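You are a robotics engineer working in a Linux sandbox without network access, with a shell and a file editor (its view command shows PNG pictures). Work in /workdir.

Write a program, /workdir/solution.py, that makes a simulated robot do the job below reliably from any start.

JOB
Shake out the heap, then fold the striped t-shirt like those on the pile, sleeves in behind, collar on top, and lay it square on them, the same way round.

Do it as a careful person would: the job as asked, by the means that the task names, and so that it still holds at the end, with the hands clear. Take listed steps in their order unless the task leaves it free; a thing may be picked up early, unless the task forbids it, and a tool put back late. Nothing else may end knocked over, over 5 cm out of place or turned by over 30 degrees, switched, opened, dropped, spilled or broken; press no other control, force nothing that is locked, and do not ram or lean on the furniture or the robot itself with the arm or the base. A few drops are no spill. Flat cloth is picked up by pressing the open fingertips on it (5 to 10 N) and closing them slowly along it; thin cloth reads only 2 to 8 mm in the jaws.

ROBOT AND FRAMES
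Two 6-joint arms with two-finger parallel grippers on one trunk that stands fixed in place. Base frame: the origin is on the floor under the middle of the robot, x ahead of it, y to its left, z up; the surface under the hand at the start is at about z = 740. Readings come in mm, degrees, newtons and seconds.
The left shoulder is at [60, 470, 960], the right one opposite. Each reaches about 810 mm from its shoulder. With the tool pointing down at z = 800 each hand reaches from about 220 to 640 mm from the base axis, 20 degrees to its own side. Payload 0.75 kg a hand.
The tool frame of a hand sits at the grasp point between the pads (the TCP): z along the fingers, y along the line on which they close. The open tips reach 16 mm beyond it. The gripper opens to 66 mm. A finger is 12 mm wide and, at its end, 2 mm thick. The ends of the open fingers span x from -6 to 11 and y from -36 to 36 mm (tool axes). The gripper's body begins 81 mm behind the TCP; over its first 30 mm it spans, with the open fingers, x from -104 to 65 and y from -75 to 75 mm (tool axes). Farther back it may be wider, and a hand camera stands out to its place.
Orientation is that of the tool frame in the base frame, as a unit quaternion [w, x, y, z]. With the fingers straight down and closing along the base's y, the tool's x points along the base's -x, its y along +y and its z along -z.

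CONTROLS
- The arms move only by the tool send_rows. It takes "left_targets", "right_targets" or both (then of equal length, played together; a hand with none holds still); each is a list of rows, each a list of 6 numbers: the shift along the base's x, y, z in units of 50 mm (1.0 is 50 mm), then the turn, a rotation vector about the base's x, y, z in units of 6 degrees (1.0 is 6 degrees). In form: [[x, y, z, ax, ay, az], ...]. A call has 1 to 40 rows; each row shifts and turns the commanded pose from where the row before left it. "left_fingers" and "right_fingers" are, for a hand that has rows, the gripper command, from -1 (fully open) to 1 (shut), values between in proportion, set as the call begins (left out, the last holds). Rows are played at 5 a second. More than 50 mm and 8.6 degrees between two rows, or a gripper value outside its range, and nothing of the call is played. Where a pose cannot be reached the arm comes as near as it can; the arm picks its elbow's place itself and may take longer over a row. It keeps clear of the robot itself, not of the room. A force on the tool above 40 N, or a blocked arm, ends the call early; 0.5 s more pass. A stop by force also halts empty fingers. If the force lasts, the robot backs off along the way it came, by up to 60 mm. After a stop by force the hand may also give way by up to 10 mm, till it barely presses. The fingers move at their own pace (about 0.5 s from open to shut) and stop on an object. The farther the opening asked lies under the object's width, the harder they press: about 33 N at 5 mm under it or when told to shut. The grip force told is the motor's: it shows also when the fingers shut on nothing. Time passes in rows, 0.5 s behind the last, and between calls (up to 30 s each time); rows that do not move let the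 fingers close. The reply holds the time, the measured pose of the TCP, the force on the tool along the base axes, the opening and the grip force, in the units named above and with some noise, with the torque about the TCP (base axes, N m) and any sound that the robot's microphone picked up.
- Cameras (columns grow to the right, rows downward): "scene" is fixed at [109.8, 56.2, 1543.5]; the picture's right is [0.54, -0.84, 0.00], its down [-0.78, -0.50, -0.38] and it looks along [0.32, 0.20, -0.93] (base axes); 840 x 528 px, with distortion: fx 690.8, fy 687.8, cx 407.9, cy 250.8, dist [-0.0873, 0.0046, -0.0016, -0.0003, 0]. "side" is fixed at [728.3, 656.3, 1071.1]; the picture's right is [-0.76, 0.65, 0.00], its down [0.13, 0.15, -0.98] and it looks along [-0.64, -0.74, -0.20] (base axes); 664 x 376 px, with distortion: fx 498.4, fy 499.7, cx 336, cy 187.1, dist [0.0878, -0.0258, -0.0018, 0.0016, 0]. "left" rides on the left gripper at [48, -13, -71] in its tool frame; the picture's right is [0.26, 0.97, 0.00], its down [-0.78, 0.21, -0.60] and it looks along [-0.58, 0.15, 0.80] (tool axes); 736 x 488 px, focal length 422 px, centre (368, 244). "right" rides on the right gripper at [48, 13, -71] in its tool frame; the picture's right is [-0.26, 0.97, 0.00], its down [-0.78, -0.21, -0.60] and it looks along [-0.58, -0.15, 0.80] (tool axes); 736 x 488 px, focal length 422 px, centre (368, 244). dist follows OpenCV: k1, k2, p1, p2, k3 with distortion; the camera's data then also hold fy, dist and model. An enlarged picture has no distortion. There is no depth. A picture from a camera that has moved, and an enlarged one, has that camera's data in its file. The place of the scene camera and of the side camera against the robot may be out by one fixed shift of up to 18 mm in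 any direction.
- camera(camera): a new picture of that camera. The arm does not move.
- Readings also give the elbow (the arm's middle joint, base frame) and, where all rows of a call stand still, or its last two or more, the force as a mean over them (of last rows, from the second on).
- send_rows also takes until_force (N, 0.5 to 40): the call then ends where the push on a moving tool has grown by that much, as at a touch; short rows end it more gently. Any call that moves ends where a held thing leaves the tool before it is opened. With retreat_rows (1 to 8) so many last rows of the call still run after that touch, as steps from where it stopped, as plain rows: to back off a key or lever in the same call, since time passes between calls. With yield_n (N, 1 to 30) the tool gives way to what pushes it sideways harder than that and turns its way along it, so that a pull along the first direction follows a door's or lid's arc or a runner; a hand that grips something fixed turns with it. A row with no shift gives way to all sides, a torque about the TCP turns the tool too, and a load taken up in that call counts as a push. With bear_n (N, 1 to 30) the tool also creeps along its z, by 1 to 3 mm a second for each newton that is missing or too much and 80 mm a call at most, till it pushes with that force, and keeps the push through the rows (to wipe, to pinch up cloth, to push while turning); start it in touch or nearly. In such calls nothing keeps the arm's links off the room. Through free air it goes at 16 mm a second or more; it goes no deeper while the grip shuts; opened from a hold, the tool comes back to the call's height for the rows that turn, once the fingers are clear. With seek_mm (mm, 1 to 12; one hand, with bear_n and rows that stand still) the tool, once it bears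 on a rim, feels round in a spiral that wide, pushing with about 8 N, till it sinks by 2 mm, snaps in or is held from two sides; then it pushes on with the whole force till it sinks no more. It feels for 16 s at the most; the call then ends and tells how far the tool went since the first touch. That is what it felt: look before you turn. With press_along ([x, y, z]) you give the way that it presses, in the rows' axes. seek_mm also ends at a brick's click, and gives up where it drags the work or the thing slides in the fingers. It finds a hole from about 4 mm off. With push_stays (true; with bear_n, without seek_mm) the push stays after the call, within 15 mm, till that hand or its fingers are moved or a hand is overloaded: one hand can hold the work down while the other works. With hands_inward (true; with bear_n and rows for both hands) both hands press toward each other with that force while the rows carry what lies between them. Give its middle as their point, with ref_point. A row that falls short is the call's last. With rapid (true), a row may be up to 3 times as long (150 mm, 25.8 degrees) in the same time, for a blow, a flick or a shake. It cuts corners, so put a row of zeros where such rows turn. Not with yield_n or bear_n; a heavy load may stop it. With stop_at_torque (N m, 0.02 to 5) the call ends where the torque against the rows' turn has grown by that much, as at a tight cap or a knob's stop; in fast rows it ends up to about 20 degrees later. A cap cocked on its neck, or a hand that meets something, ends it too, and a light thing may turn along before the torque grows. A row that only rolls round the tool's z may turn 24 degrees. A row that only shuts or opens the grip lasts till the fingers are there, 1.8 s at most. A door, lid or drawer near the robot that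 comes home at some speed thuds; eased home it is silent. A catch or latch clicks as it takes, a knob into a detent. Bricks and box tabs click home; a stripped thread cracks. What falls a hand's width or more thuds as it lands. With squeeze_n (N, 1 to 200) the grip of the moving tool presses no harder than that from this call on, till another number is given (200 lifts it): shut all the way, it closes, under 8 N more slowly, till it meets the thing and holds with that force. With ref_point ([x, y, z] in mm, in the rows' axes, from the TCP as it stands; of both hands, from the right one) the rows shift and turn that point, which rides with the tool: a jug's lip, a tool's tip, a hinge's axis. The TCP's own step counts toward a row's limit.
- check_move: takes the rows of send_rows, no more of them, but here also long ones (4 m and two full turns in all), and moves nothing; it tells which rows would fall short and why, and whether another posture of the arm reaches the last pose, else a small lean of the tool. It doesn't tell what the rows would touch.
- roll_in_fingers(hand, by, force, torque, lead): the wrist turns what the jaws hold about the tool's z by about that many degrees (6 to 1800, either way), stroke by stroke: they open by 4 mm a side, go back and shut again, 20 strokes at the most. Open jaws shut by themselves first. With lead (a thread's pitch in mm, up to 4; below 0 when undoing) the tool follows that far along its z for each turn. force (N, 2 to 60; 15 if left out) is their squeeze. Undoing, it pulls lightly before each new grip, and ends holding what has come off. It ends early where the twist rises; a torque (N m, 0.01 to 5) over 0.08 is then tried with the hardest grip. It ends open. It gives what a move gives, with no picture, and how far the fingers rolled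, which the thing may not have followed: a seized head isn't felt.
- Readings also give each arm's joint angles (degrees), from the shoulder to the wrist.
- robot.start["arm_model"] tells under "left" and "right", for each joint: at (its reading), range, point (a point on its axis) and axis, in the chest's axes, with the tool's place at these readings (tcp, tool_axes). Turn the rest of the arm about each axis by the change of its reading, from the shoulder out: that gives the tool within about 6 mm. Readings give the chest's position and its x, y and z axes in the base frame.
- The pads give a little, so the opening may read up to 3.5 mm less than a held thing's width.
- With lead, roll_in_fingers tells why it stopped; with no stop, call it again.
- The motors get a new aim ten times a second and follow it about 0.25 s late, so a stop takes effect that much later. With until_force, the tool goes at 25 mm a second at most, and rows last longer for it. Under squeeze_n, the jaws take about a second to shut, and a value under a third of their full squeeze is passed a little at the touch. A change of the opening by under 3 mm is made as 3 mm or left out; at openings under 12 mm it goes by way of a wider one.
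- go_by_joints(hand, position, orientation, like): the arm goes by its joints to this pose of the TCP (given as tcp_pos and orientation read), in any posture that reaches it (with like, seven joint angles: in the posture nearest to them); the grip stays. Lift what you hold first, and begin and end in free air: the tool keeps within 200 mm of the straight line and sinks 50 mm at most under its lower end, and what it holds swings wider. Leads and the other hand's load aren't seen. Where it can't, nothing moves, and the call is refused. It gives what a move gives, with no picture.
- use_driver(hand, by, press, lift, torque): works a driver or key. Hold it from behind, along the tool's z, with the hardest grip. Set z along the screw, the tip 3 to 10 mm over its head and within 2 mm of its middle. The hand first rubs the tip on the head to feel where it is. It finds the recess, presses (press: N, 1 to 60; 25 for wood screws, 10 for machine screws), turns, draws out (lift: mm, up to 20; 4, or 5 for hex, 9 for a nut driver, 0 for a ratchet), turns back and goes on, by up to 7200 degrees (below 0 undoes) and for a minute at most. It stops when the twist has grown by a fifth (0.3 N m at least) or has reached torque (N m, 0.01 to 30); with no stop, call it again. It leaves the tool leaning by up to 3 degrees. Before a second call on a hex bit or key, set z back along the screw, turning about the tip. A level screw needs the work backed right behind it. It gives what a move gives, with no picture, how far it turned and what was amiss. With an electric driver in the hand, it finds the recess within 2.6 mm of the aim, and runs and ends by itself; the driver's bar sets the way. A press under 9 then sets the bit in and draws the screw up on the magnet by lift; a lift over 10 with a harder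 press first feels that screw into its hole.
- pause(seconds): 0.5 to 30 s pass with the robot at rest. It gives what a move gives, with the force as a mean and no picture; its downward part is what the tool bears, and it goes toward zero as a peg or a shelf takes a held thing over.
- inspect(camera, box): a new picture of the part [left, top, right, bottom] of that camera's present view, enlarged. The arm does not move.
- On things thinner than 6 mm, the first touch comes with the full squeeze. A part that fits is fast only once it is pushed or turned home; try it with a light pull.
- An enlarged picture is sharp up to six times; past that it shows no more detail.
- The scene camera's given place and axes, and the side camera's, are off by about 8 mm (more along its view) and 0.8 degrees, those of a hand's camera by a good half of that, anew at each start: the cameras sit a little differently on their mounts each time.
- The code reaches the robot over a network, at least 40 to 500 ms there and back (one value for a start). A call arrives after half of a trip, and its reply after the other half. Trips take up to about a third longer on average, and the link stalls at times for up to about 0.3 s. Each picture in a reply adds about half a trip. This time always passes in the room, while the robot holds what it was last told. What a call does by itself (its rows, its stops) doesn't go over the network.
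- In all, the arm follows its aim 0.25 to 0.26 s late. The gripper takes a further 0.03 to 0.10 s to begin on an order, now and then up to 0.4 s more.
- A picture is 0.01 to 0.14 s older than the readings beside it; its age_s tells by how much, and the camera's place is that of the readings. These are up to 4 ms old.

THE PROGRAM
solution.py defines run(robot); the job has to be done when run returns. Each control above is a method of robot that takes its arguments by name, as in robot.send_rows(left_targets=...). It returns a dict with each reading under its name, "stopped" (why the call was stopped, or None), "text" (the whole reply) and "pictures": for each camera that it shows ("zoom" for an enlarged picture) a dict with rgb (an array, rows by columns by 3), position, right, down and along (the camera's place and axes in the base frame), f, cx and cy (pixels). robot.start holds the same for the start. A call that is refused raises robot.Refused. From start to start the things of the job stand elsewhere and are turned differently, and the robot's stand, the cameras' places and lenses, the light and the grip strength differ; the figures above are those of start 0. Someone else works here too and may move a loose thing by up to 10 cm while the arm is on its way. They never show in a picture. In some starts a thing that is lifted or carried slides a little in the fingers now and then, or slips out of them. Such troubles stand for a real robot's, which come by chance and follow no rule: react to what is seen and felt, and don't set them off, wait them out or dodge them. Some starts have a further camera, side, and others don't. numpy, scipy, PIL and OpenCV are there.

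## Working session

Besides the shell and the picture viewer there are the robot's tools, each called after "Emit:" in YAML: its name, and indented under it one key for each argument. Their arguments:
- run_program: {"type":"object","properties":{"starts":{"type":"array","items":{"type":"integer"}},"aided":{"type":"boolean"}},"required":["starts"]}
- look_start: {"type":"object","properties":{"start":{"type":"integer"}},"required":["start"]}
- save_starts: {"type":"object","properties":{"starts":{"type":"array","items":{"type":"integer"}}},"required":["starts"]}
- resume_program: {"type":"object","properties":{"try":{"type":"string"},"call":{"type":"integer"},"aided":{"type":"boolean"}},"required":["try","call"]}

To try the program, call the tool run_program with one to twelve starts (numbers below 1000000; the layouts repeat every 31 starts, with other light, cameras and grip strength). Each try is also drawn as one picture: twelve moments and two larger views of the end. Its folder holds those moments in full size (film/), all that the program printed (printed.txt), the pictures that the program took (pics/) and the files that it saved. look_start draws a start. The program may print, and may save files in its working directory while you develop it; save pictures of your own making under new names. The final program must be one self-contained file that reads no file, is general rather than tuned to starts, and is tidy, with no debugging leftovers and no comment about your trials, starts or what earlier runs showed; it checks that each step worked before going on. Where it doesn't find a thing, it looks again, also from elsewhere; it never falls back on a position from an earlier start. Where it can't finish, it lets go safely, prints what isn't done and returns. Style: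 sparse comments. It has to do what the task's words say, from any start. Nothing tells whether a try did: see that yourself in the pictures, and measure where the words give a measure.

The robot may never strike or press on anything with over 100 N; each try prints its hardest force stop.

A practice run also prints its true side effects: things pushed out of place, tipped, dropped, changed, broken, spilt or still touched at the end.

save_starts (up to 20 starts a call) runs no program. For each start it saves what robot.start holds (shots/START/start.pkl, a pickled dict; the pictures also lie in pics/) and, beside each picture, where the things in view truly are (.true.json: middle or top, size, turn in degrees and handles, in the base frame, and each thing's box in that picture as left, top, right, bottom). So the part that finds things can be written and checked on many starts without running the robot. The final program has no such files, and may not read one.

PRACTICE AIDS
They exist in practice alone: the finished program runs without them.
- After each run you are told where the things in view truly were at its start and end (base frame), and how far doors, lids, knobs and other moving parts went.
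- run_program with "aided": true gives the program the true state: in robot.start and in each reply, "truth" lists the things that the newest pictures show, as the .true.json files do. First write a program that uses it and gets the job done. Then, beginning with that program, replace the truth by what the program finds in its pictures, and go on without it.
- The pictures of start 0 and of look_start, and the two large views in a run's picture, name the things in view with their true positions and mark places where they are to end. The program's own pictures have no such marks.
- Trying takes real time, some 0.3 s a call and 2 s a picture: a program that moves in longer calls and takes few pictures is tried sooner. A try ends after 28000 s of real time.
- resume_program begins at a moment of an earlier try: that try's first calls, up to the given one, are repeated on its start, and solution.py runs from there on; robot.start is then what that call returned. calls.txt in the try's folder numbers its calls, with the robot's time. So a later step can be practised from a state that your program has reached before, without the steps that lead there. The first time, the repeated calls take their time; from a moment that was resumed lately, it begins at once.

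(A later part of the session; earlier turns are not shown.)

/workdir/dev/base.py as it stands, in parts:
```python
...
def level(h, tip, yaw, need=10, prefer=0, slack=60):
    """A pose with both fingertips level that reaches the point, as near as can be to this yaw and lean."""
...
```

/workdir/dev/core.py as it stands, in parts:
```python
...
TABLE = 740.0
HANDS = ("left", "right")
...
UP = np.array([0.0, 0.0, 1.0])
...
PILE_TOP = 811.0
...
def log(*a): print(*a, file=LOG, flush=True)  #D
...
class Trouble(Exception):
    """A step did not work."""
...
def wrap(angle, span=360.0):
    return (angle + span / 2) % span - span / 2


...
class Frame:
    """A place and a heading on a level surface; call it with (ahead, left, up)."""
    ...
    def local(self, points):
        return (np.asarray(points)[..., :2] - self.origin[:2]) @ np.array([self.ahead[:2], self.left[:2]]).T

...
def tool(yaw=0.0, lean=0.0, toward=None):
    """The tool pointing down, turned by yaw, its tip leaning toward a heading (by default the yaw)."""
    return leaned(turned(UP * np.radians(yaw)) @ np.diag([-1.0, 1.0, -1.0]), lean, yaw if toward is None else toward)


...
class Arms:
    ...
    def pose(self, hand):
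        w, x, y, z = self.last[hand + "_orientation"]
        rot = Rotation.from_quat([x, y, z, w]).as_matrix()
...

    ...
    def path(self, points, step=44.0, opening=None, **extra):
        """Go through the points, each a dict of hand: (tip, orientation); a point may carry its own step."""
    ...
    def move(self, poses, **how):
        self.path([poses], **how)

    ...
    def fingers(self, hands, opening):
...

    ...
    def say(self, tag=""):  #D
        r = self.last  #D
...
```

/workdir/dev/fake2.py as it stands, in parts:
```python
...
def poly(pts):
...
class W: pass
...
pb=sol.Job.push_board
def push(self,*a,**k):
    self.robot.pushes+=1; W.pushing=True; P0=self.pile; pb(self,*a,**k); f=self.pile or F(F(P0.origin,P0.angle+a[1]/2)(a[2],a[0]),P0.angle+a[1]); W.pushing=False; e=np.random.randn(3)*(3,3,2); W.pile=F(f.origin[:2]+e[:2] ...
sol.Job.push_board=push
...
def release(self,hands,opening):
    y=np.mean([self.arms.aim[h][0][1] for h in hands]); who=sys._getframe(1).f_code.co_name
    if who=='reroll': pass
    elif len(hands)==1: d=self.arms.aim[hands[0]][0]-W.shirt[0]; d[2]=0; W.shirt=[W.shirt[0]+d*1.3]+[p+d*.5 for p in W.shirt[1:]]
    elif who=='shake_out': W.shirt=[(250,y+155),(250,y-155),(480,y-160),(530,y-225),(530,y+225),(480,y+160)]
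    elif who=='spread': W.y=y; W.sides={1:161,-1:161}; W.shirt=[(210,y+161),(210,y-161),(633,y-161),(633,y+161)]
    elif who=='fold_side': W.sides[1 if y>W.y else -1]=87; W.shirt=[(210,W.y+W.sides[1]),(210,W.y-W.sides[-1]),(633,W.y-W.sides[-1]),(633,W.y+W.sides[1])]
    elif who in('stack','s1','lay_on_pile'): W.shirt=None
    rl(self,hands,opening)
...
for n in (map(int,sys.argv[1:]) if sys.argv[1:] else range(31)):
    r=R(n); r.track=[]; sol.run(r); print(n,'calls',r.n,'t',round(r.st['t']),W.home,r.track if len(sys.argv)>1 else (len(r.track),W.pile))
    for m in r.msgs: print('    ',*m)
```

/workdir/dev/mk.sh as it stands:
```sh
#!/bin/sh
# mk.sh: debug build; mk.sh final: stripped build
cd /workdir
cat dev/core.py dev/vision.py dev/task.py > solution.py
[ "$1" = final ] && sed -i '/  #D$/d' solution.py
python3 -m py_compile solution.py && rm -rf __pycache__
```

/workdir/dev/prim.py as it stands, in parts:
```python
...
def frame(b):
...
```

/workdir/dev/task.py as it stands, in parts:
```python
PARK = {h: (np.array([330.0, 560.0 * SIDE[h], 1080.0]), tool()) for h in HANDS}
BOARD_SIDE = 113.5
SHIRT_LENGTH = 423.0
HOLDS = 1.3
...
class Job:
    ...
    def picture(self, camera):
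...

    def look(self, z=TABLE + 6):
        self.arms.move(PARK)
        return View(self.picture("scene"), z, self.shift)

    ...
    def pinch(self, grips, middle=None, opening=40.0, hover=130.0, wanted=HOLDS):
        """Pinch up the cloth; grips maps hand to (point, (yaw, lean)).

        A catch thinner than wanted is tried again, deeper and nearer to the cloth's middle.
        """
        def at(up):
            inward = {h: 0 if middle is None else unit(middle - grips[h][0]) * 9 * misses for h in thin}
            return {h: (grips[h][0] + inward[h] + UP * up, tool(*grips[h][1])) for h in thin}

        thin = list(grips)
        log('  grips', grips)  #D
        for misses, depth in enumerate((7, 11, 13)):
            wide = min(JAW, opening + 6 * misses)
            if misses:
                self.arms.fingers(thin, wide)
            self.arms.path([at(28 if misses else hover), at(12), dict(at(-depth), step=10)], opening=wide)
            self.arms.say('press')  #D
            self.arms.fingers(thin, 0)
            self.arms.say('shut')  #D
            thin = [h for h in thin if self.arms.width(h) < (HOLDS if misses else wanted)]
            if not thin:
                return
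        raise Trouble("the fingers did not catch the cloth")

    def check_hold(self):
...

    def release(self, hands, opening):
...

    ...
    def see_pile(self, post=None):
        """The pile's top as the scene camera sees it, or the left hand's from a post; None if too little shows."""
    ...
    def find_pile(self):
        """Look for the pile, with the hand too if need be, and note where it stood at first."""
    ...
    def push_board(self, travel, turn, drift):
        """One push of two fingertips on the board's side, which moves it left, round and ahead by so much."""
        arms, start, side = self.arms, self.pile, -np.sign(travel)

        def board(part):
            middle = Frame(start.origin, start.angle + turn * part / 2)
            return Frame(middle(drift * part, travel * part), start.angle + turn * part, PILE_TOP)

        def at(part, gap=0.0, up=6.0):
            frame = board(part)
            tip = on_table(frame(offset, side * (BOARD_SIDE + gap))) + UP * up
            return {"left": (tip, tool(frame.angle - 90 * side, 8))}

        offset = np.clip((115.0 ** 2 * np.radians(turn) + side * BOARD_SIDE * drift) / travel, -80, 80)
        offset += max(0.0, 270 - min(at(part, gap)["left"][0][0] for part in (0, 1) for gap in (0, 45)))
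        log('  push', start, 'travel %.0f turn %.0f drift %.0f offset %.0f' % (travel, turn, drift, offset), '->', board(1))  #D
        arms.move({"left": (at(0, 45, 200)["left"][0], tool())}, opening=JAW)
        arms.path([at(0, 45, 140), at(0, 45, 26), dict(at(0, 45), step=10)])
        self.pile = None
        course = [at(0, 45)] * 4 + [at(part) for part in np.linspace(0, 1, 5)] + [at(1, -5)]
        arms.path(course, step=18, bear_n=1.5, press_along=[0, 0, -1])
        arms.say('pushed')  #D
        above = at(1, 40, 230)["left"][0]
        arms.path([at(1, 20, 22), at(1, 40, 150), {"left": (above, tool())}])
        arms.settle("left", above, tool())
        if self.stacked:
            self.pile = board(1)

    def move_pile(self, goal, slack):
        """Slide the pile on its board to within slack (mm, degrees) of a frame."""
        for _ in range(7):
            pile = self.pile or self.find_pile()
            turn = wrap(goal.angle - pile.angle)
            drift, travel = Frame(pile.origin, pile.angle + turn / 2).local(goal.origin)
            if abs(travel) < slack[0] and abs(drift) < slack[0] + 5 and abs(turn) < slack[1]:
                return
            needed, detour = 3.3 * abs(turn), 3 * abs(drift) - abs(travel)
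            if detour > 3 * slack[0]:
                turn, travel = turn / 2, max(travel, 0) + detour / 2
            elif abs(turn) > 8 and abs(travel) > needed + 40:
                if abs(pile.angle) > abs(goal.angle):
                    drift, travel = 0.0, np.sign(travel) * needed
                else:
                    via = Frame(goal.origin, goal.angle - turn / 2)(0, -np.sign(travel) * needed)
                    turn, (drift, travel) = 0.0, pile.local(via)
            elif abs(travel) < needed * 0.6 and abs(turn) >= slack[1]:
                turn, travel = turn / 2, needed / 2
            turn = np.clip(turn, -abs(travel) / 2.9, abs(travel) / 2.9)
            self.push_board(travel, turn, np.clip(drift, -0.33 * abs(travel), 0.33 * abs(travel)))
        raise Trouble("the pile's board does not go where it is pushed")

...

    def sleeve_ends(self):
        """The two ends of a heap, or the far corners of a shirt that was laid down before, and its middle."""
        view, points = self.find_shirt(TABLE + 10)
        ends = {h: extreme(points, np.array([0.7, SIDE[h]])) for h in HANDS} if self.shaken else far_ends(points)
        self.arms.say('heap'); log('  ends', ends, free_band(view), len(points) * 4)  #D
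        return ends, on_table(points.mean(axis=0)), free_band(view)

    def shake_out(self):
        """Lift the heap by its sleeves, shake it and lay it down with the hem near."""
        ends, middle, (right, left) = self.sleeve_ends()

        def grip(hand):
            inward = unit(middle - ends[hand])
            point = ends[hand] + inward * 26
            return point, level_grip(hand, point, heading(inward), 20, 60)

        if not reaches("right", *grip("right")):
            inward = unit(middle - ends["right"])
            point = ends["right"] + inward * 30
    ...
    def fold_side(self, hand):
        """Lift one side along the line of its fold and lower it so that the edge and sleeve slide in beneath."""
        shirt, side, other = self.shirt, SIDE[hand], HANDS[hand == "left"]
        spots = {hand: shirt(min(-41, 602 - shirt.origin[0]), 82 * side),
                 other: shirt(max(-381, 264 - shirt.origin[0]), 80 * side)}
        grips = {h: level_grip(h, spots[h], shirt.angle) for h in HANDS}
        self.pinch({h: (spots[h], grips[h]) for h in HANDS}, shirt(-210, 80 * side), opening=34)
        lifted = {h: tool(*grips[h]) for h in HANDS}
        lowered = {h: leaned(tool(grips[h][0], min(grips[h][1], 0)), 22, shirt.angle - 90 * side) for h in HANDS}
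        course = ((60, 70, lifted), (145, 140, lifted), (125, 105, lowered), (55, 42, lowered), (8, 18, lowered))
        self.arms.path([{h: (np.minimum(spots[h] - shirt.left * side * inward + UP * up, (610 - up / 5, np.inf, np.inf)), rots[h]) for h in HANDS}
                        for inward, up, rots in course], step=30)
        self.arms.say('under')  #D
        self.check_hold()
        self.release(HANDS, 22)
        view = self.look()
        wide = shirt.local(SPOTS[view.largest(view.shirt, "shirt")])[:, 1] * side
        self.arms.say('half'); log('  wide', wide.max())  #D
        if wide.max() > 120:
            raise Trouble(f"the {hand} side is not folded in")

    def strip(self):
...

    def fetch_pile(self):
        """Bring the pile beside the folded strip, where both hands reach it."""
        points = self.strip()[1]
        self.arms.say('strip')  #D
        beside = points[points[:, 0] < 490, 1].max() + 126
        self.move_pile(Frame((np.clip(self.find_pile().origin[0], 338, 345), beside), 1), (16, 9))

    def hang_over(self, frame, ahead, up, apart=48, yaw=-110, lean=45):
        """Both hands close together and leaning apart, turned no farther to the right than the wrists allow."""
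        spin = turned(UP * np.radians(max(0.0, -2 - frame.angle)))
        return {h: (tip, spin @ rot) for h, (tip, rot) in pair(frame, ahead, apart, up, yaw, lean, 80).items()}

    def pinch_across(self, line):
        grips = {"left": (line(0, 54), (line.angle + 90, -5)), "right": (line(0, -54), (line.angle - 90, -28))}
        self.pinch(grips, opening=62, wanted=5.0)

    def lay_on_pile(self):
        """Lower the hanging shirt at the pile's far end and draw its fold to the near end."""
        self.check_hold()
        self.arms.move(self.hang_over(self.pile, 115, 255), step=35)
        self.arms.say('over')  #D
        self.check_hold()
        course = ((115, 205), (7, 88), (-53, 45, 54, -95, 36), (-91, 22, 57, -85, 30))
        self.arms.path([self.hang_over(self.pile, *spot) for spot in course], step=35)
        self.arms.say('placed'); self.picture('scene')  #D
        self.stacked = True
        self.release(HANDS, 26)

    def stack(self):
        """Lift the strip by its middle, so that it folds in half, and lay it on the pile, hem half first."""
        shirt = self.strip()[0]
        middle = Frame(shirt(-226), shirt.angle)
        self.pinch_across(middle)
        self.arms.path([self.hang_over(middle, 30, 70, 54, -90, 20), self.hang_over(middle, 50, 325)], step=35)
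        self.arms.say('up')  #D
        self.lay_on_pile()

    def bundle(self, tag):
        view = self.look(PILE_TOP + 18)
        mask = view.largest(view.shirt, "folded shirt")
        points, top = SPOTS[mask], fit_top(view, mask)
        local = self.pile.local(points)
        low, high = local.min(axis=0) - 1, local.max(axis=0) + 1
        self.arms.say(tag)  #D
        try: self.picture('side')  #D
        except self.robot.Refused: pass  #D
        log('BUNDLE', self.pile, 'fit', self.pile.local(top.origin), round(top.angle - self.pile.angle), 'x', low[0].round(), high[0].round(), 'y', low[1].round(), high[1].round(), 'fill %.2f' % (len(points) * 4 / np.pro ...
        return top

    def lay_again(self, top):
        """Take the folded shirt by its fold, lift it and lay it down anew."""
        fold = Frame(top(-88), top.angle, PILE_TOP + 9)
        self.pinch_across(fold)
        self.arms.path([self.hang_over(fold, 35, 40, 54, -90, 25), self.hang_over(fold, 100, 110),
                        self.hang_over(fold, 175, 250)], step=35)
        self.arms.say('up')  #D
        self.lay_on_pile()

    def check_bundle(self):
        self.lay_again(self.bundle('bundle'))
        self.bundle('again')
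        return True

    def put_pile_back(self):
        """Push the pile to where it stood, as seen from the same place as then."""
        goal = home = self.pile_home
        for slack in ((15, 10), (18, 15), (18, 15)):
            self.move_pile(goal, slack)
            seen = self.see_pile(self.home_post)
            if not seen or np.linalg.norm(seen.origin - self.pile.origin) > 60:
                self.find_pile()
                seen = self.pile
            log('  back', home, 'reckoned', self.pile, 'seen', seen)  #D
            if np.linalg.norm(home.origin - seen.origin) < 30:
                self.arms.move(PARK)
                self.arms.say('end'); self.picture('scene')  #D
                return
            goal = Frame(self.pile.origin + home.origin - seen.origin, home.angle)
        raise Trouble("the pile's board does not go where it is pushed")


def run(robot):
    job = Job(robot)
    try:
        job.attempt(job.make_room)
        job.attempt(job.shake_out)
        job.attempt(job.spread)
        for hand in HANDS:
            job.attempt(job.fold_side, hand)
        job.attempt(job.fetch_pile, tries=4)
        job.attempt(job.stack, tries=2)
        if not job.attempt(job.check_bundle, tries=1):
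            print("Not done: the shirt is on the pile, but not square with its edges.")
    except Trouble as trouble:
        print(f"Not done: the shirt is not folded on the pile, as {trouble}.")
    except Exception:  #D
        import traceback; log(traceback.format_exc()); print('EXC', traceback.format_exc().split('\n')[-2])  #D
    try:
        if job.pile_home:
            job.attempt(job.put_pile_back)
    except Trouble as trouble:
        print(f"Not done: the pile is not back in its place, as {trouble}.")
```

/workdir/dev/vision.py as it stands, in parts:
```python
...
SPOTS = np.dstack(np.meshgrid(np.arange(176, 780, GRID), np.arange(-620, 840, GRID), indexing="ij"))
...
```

```bash
cd /workdir; cp dev/task.py dev/task_026.py; python3 - <<'EOF'
import re
s=open('dev/task.py').read()
def rep(a,b):
    global s
    assert s.count(a)==1,(s.count(a),a)
    s=s.replace(a,b)
def between(a,b,new):
    global s
    i=s.index(a); j=s.index(b,i); s=s[:i]+new+s[j:]
# pushes
rep('''        arms, start, side = self.arms, self.pile, -np.sign(travel)
''','''        arms, start, side = self.arms, self.pile, -np.sign(travel)
        turn, drift = np.clip((turn * 2.9, drift * 3), -abs(travel), abs(travel)) / (2.9, 3)
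''')
rep('''        course = [at(0, 45)] * 4 + [at(part) for part in np.linspace(0, 1, 5)] + [at(1, -5)]
        arms.path(course, step=18, bear_n=1.5, press_along=[0, 0, -1])''','''        course = [at(0, 45)] * 7 + [dict(at(0, 21), step=8)] + [at(part) for part in np.linspace(0, 1, 5)] + [at(1, -5)]
        arms.path(course, step=18, bear_n=1, press_along=[0, 0, -1])''')
between('    def move_pile(','    def sleeve_ends(','''    def way_to(self, goal):
        """How far left, round and ahead the pile has to go."""
        pile = self.pile or self.find_pile()
        turn = wrap(goal.angle - pile.angle)
        drift, travel = Frame(pile.origin, pile.angle + turn / 2).local(goal.origin)
        return travel, turn, drift

    def move_pile(self, goal, slack):
        """Slide the pile on its board to within slack (mm, degrees) of a frame."""
        for _ in range(7):
            travel, turn, drift = self.way_to(goal)
            if abs(travel) < slack[0] and abs(drift) < slack[0] + 5 and abs(turn) < slack[1]:
                return
            needed, detour = RUN_PER_DEGREE * abs(turn), 3 * abs(drift) - abs(travel)
            if detour > 3 * slack[0]:
                turn, travel = turn / 2, max(travel, 0) + detour / 2
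            elif abs(turn) > 8 and abs(travel) > needed + 40:
                via = Frame(goal.origin, goal.angle - turn / 2)(0, -np.sign(travel) * needed)
                turn, (drift, travel) = 0.0, self.pile.local(via)
            elif abs(travel) < needed * 0.6 and abs(turn) >= slack[1]:
                turn, travel = turn / 2, needed / 2
            self.push_board(travel, turn, drift)
        raise Trouble("the pile's board does not go where it is pushed")

    def make_room(self):
        """Push the pile clear of the shirt, to a place from which it can be pushed straight in again."""
        for _ in range(3):
            x, y = self.find_pile().origin[:2]
            if y > 350 and x - 360 < 0.3 * (y - 215):
                return
            travel = max(385 - y, (x - 345 - 0.3 * (y - 215)) / 0.6)
            self.push_board(*self.way_to(Frame((max(x - 0.3 * travel, min(x, 345)), y + travel), 0)))
        raise Trouble("the pile's board does not go where it is pushed")

''')
rep('SHIRT_LENGTH = 423.0','RUN_PER_DEGREE = 3.3\nSHIRT_LENGTH = 423.0')
rep('''            ends, middle, (right, left) = self.sleeve_ends()
        seen =''','''            ends["right"], middle = ends["right"] + pull, middle + pull / 4
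        seen =''')
between('    def fetch_pile(','    def hang_over(','''    def fetch_pile(self):
        """Bring the pile beside the folded strip, where both hands reach it; the last push is a short, exact one."""
        points = self.strip()[1]
        self.arms.say('strip')  #D
        goal = Frame((340, points[points[:, 0] < 490, 1].max() + 126), 1)
        for _ in range(5):
            self.find_pile()
            travel, turn, drift = self.way_to(goal)
            if travel > -28:
                return
            if abs(turn) > 8 and travel < -RUN_PER_DEGREE * abs(turn) - 100:
                travel, drift = -RUN_PER_DEGREE * abs(turn), 0.0
            elif travel < -150:
                travel += 65
            self.push_board(travel, turn, drift)
        raise Trouble("the pile's board does not go where it is pushed")

''')
rep('''shirt.origin[0]), 82 * side)''','''shirt.origin[0]), 80 * side)''')
rep('''264 - shirt.origin[0]), 80 * side)''','''264 - shirt.origin[0]), 76 * side)''')
rep('''            self.arms.say('press')  #D
            self.arms.fingers(thin, 0)
            self.arms.say('shut')  #D
''','''            self.arms.say('press'); wanted > 4 and self.spy(*HANDS)  #D
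            self.arms.fingers(thin, 0)
            self.arms.say('shut'); wanted > 4 and self.spy('scene', *HANDS)  #D
''')
rep('''    def look(self, z=TABLE + 6):''','''    def spy(self, *cameras): [self.picture(c) for c in cameras]  #D
    def look(self, z=TABLE + 6):''')
between('    def pinch_across(','    def bundle(','''    def lay_on_pile(self):
        """Lower the hanging shirt at the pile's far end and draw its fold to the near end, keeping the hands level."""
        arms = self.arms
        arms.path([self.hang_over(self.pile, 115, up) for up in (280, 234)], step=35)
        arms.say('over')  #D
        self.check_hold()
        for leg in ([(115, 208)], [(7, 88)], [(-53, 45, 54, -95, 36), (-91, 22, 57, -85, 30)]):
            lag = {h: UP * (arms.pose(h)[0] - arms.aim[h][0])[2] for h in HANDS}
            arms.path([{h: (tip - lag[h], rot) for h, (tip, rot) in self.hang_over(self.pile, *spot).items()}
                       for spot in leg], step=35)
            arms.say({115: 'touch', 7: 'mid', -53: 'placed'}[leg[0][0]]); self.spy('scene', *HANDS)  #D

    def stack(self):
        """Lift the strip by its middle, so that it folds in half, and lay it on the pile, hem half first."""
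        shirt = self.strip()[0]
        middle = Frame(shirt(-226), shirt.angle)
        grips = {"left": (middle(0, 54), (middle.angle + 90, -5)), "right": (middle(0, -54), (middle.angle - 90, -28))}
        self.arms.path([{h: (p + UP * up, tool(*g)) for h, (p, g) in grips.items()} for up in (130, 45)], opening=62); self.arms.say('hover'); self.spy(*HANDS)  #D
        self.pinch(grips, opening=62, hover=45, wanted=5.0)
        self.arms.path([self.hang_over(middle, 30, 70, 54, -90, 20), self.hang_over(middle, 50, 335)], step=35)
        self.arms.say('up')  #D
        self.check_hold()
        self.lay_on_pile()
        self.arms.path([self.hang_over(self.pile, *spot) for spot in ((-53, 55, 54, -95, 36), (20, 130), (100, 260))], step=35); self.lay_on_pile()  #D
        self.stacked = True
        self.release(HANDS, 26)

''')
between('    def lay_again(','def run(robot)','''    def check_bundle(self):
        self.bundle('bundle')
        return True

    def put_pile_back(self):
        """Push the pile to where it stood, as seen from the same place as then."""
        home = self.pile_home
        for _ in range(3):
            self.move_pile(home, (15, 10))
            reckoned, seen = self.pile, self.see_pile(self.home_post)
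            if seen and np.linalg.norm(seen.origin - reckoned.origin) < 70:
                self.pile = Frame((seen.origin + reckoned.origin) / 2, reckoned.angle, PILE_TOP)
            else:
                self.find_pile()
            log('  back', home, 'reckoned', reckoned, 'seen', seen)  #D
            if np.linalg.norm(home.origin - self.pile.origin) < 30:
                self.arms.move(PARK)
                self.arms.say('end'); self.picture('scene')  #D
                return
        raise Trouble("the pile's board does not go where it is pushed")


''')
open('dev/task.py','w').write(s)
f=open('dev/fake2.py').read()
f=f.replace("self.robot.pushes+=1; W.pushing=True; P0=self.pile; pb(self,*a,**k);","self.robot.pushes+=1; W.pushing=True; P0=self.pile; pb(self,*a,**k); a=(a[0],*np.clip((a[1]*2.9,a[2]*3),-abs(a[0]),abs(a[0]))/(2.9,3)); clear(self,P0,a);")
f=f.replace("def push(self","""def clear(job,P0,a):
    if W.shirt is None or a[0]<0: return
    d=np.linalg.norm(sol.SPOTS[poly(W.shirt)][:,None]-np.array([P0(x,-160)[:2] for x in(-110,-50,0,50,110)]),axis=2).min()
    if d<25: job.robot.msgs.append(('near shirt',round(d)))
def push(self""")
f=f.replace("d=self.arms.aim[hands[0]][0]-W.shirt[0]; d[2]=0; W.shirt=[W.shirt[0]+d*1.3]+[p+d*.5 for p in W.shirt[1:]]","d=sys._getframe(1).f_locals['pull']; k=int(np.argmin([p[1] for p in W.shirt])); W.shirt=[p+d*(1 if i==k else .2) for i,p in enumerate(W.shirt)]")
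f=f.replace("r.track if len(sys.argv)>1 else (len(r.track),W.pile)","r.track")
open('dev/fake2.py','w').write(f)
EOF
dev/mk.sh; time python3 dev/fake2.py 2>&1 | cut -c1-260
```

```text
0 calls 72 t 168 (392,506 @6.0) [(334,279 @0.6), (336,209 @-1.5), (397,512 @3.9)]
1 calls 77 t 181 (331,319 @-22.0) [(333,385 @-2.5), (342,283 @0.0), (339,211 @1.0), (331,319 @-24.5)]
2 calls 72 t 165 (315,447 @6.0) [(336,281 @3.4), (343,214 @-0.2), (314,452 @10.7)]
3 calls 86 t 215 (423,316 @-19.0) [(415,393 @1.6), (413,420 @0.7), (371,282 @0.2), (356,218 @1.6), (404,352 @-5.4), (408,318 @-18.0)]
4 calls 86 t 203 (388,488 @-16.0) [(378,434 @-0.3), (340,271 @1.6), (341,213 @2.9), (380,423 @3.7), (383,484 @-17.2)]
5 calls 76 t 177 (375,437 @-5.0) [(340,276 @0.8), (337,212 @3.4), (372,407 @-0.5), (376,436 @-6.1)]
6 calls 81 t 193 (391,466 @17.0) [(394,414 @0.1), (349,285 @0.5), (338,216 @2.4), (402,486 @9.4), (397,468 @12.4)]
7 calls 81 t 195 (376,262 @0.0) [(344,386 @1.7), (339,282 @-0.3), (345,213 @2.0), (363,289 @2.2), (377,260 @2.2)]
8 calls 72 t 166 (323,439 @2.0) [(337,281 @0.5), (340,216 @2.4), (323,441 @2.6)]
9 calls 77 t 178 (346,408 @-9.0) [(346,371 @2.3), (341,277 @2.4), (339,219 @-0.5), (351,410 @-6.1)]
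10 calls 81 t 192 (383,439 @12.0) [(388,403 @3.3), (356,280 @3.4), (342,212 @-0.1), (383,399 @0.5), (387,439 @15.5)]
11 calls 72 t 170 (328,597 @-5.0) [(342,294 @0.1), (337,227 @1.5), (335,591 @-3.6)]
12 calls 77 t 180 (364,334 @-24.0) [(359,381 @-8.0), (358,355 @-0.9), (340,212 @1.5), (370,334 @-22.3)]
13 calls 81 t 192 (361,419 @11.0) [(364,388 @0.2), (342,279 @1.0), (343,215 @0.8), (363,386 @0.0), (361,416 @11.6)]
14 calls 82 t 191 (331,557 @-7.0) [(324,529 @0.3), (337,281 @3.6), (345,212 @-0.7), (332,558 @-9.2)]
15 calls 81 t 197 (391,564 @-17.0) [(379,507 @-0.1), (343,292 @2.3), (344,225 @0.5), (383,502 @0.7), (393,562 @-16.1)]
16 calls 72 t 168 (390,540 @0.0) [(337,276 @2.4), (337,216 @0.2), (393,537 @-0.2)]
17 calls 72 t 166 (380,430 @0.0) [(335,274 @2.2), (336,215 @-1.1), (380,432 @1.0)]
18 calls 86 t 204 (389,498 @-16.0) [(382,440 @0.5), (339,276 @-2.9), (338,218 @2.5), (379,434 @1.4), (391,503 @-15.2)]
19 calls 86 t 201 (338,477 @-12.0) [(335,440 @0.5), (337,282 @-0.1), (340,219 @-3.5), (331,451 @-7.7), (339,475 @-11.6)]
20 calls 81 t 191 (399,424 @-9.0) [(395,386 @-3.6), (358,279 @0.5), (338,220 @-0.0), (399,397 @-1.8), (400,418 @-10.5)]
21 calls 76 t 180 (382,465 @-30.0) [(360,364 @1.4), (344,213 @1.5), (355,361 @3.4), (383,464 @-31.2)]
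22 calls 76 t 178 (337,427 @26.0) [(362,346 @-2.3), (341,216 @1.1), (359,347 @2.0), (335,426 @26.8)]
23 calls 81 t 193 (369,515 @-28.0) [(349,421 @0.7), (337,277 @0.6), (335,212 @3.3), (350,413 @4.5), (367,513 @-28.5)]
24 calls 77 t 182 (355,277 @0.0) [(353,386 @2.7), (330,281 @-0.6), (338,214 @4.2), (349,277 @0.9)]
25 calls 67 t 151 (388,353 @0.0) [(341,213 @-1.3), (391,359 @-0.7)]
26 calls 86 t 207 (364,568 @16.0) [(365,517 @-0.4), (342,292 @1.8), (338,229 @4.3), (373,528 @3.2), (360,567 @15.0)]
27 calls 81 t 195 (398,440 @24.0) [(412,372 @1.2), (382,282 @1.0), (366,212 @-0.3), (417,363 @-0.9), (406,443 @22.7)]
28 calls 76 t 178 (336,419 @29.0) [(361,330 @0.4), (339,213 @1.4), (362,339 @-0.9), (336,425 @30.1)]
29 calls 81 t 196 (405,305 @6.0) [(386,382 @-2.0), (349,277 @1.6), (342,211 @-0.4), (392,356 @4.5), (409,309 @4.3)]
30 calls 81 t 194 (324,522 @-11.0) [(321,481 @0.9), (335,277 @3.2), (341,215 @2.1), (315,480 @-0.6), (318,523 @-13.3)]
real	1m47.440s
user	1m26.247s
sys	0m20.817s
```

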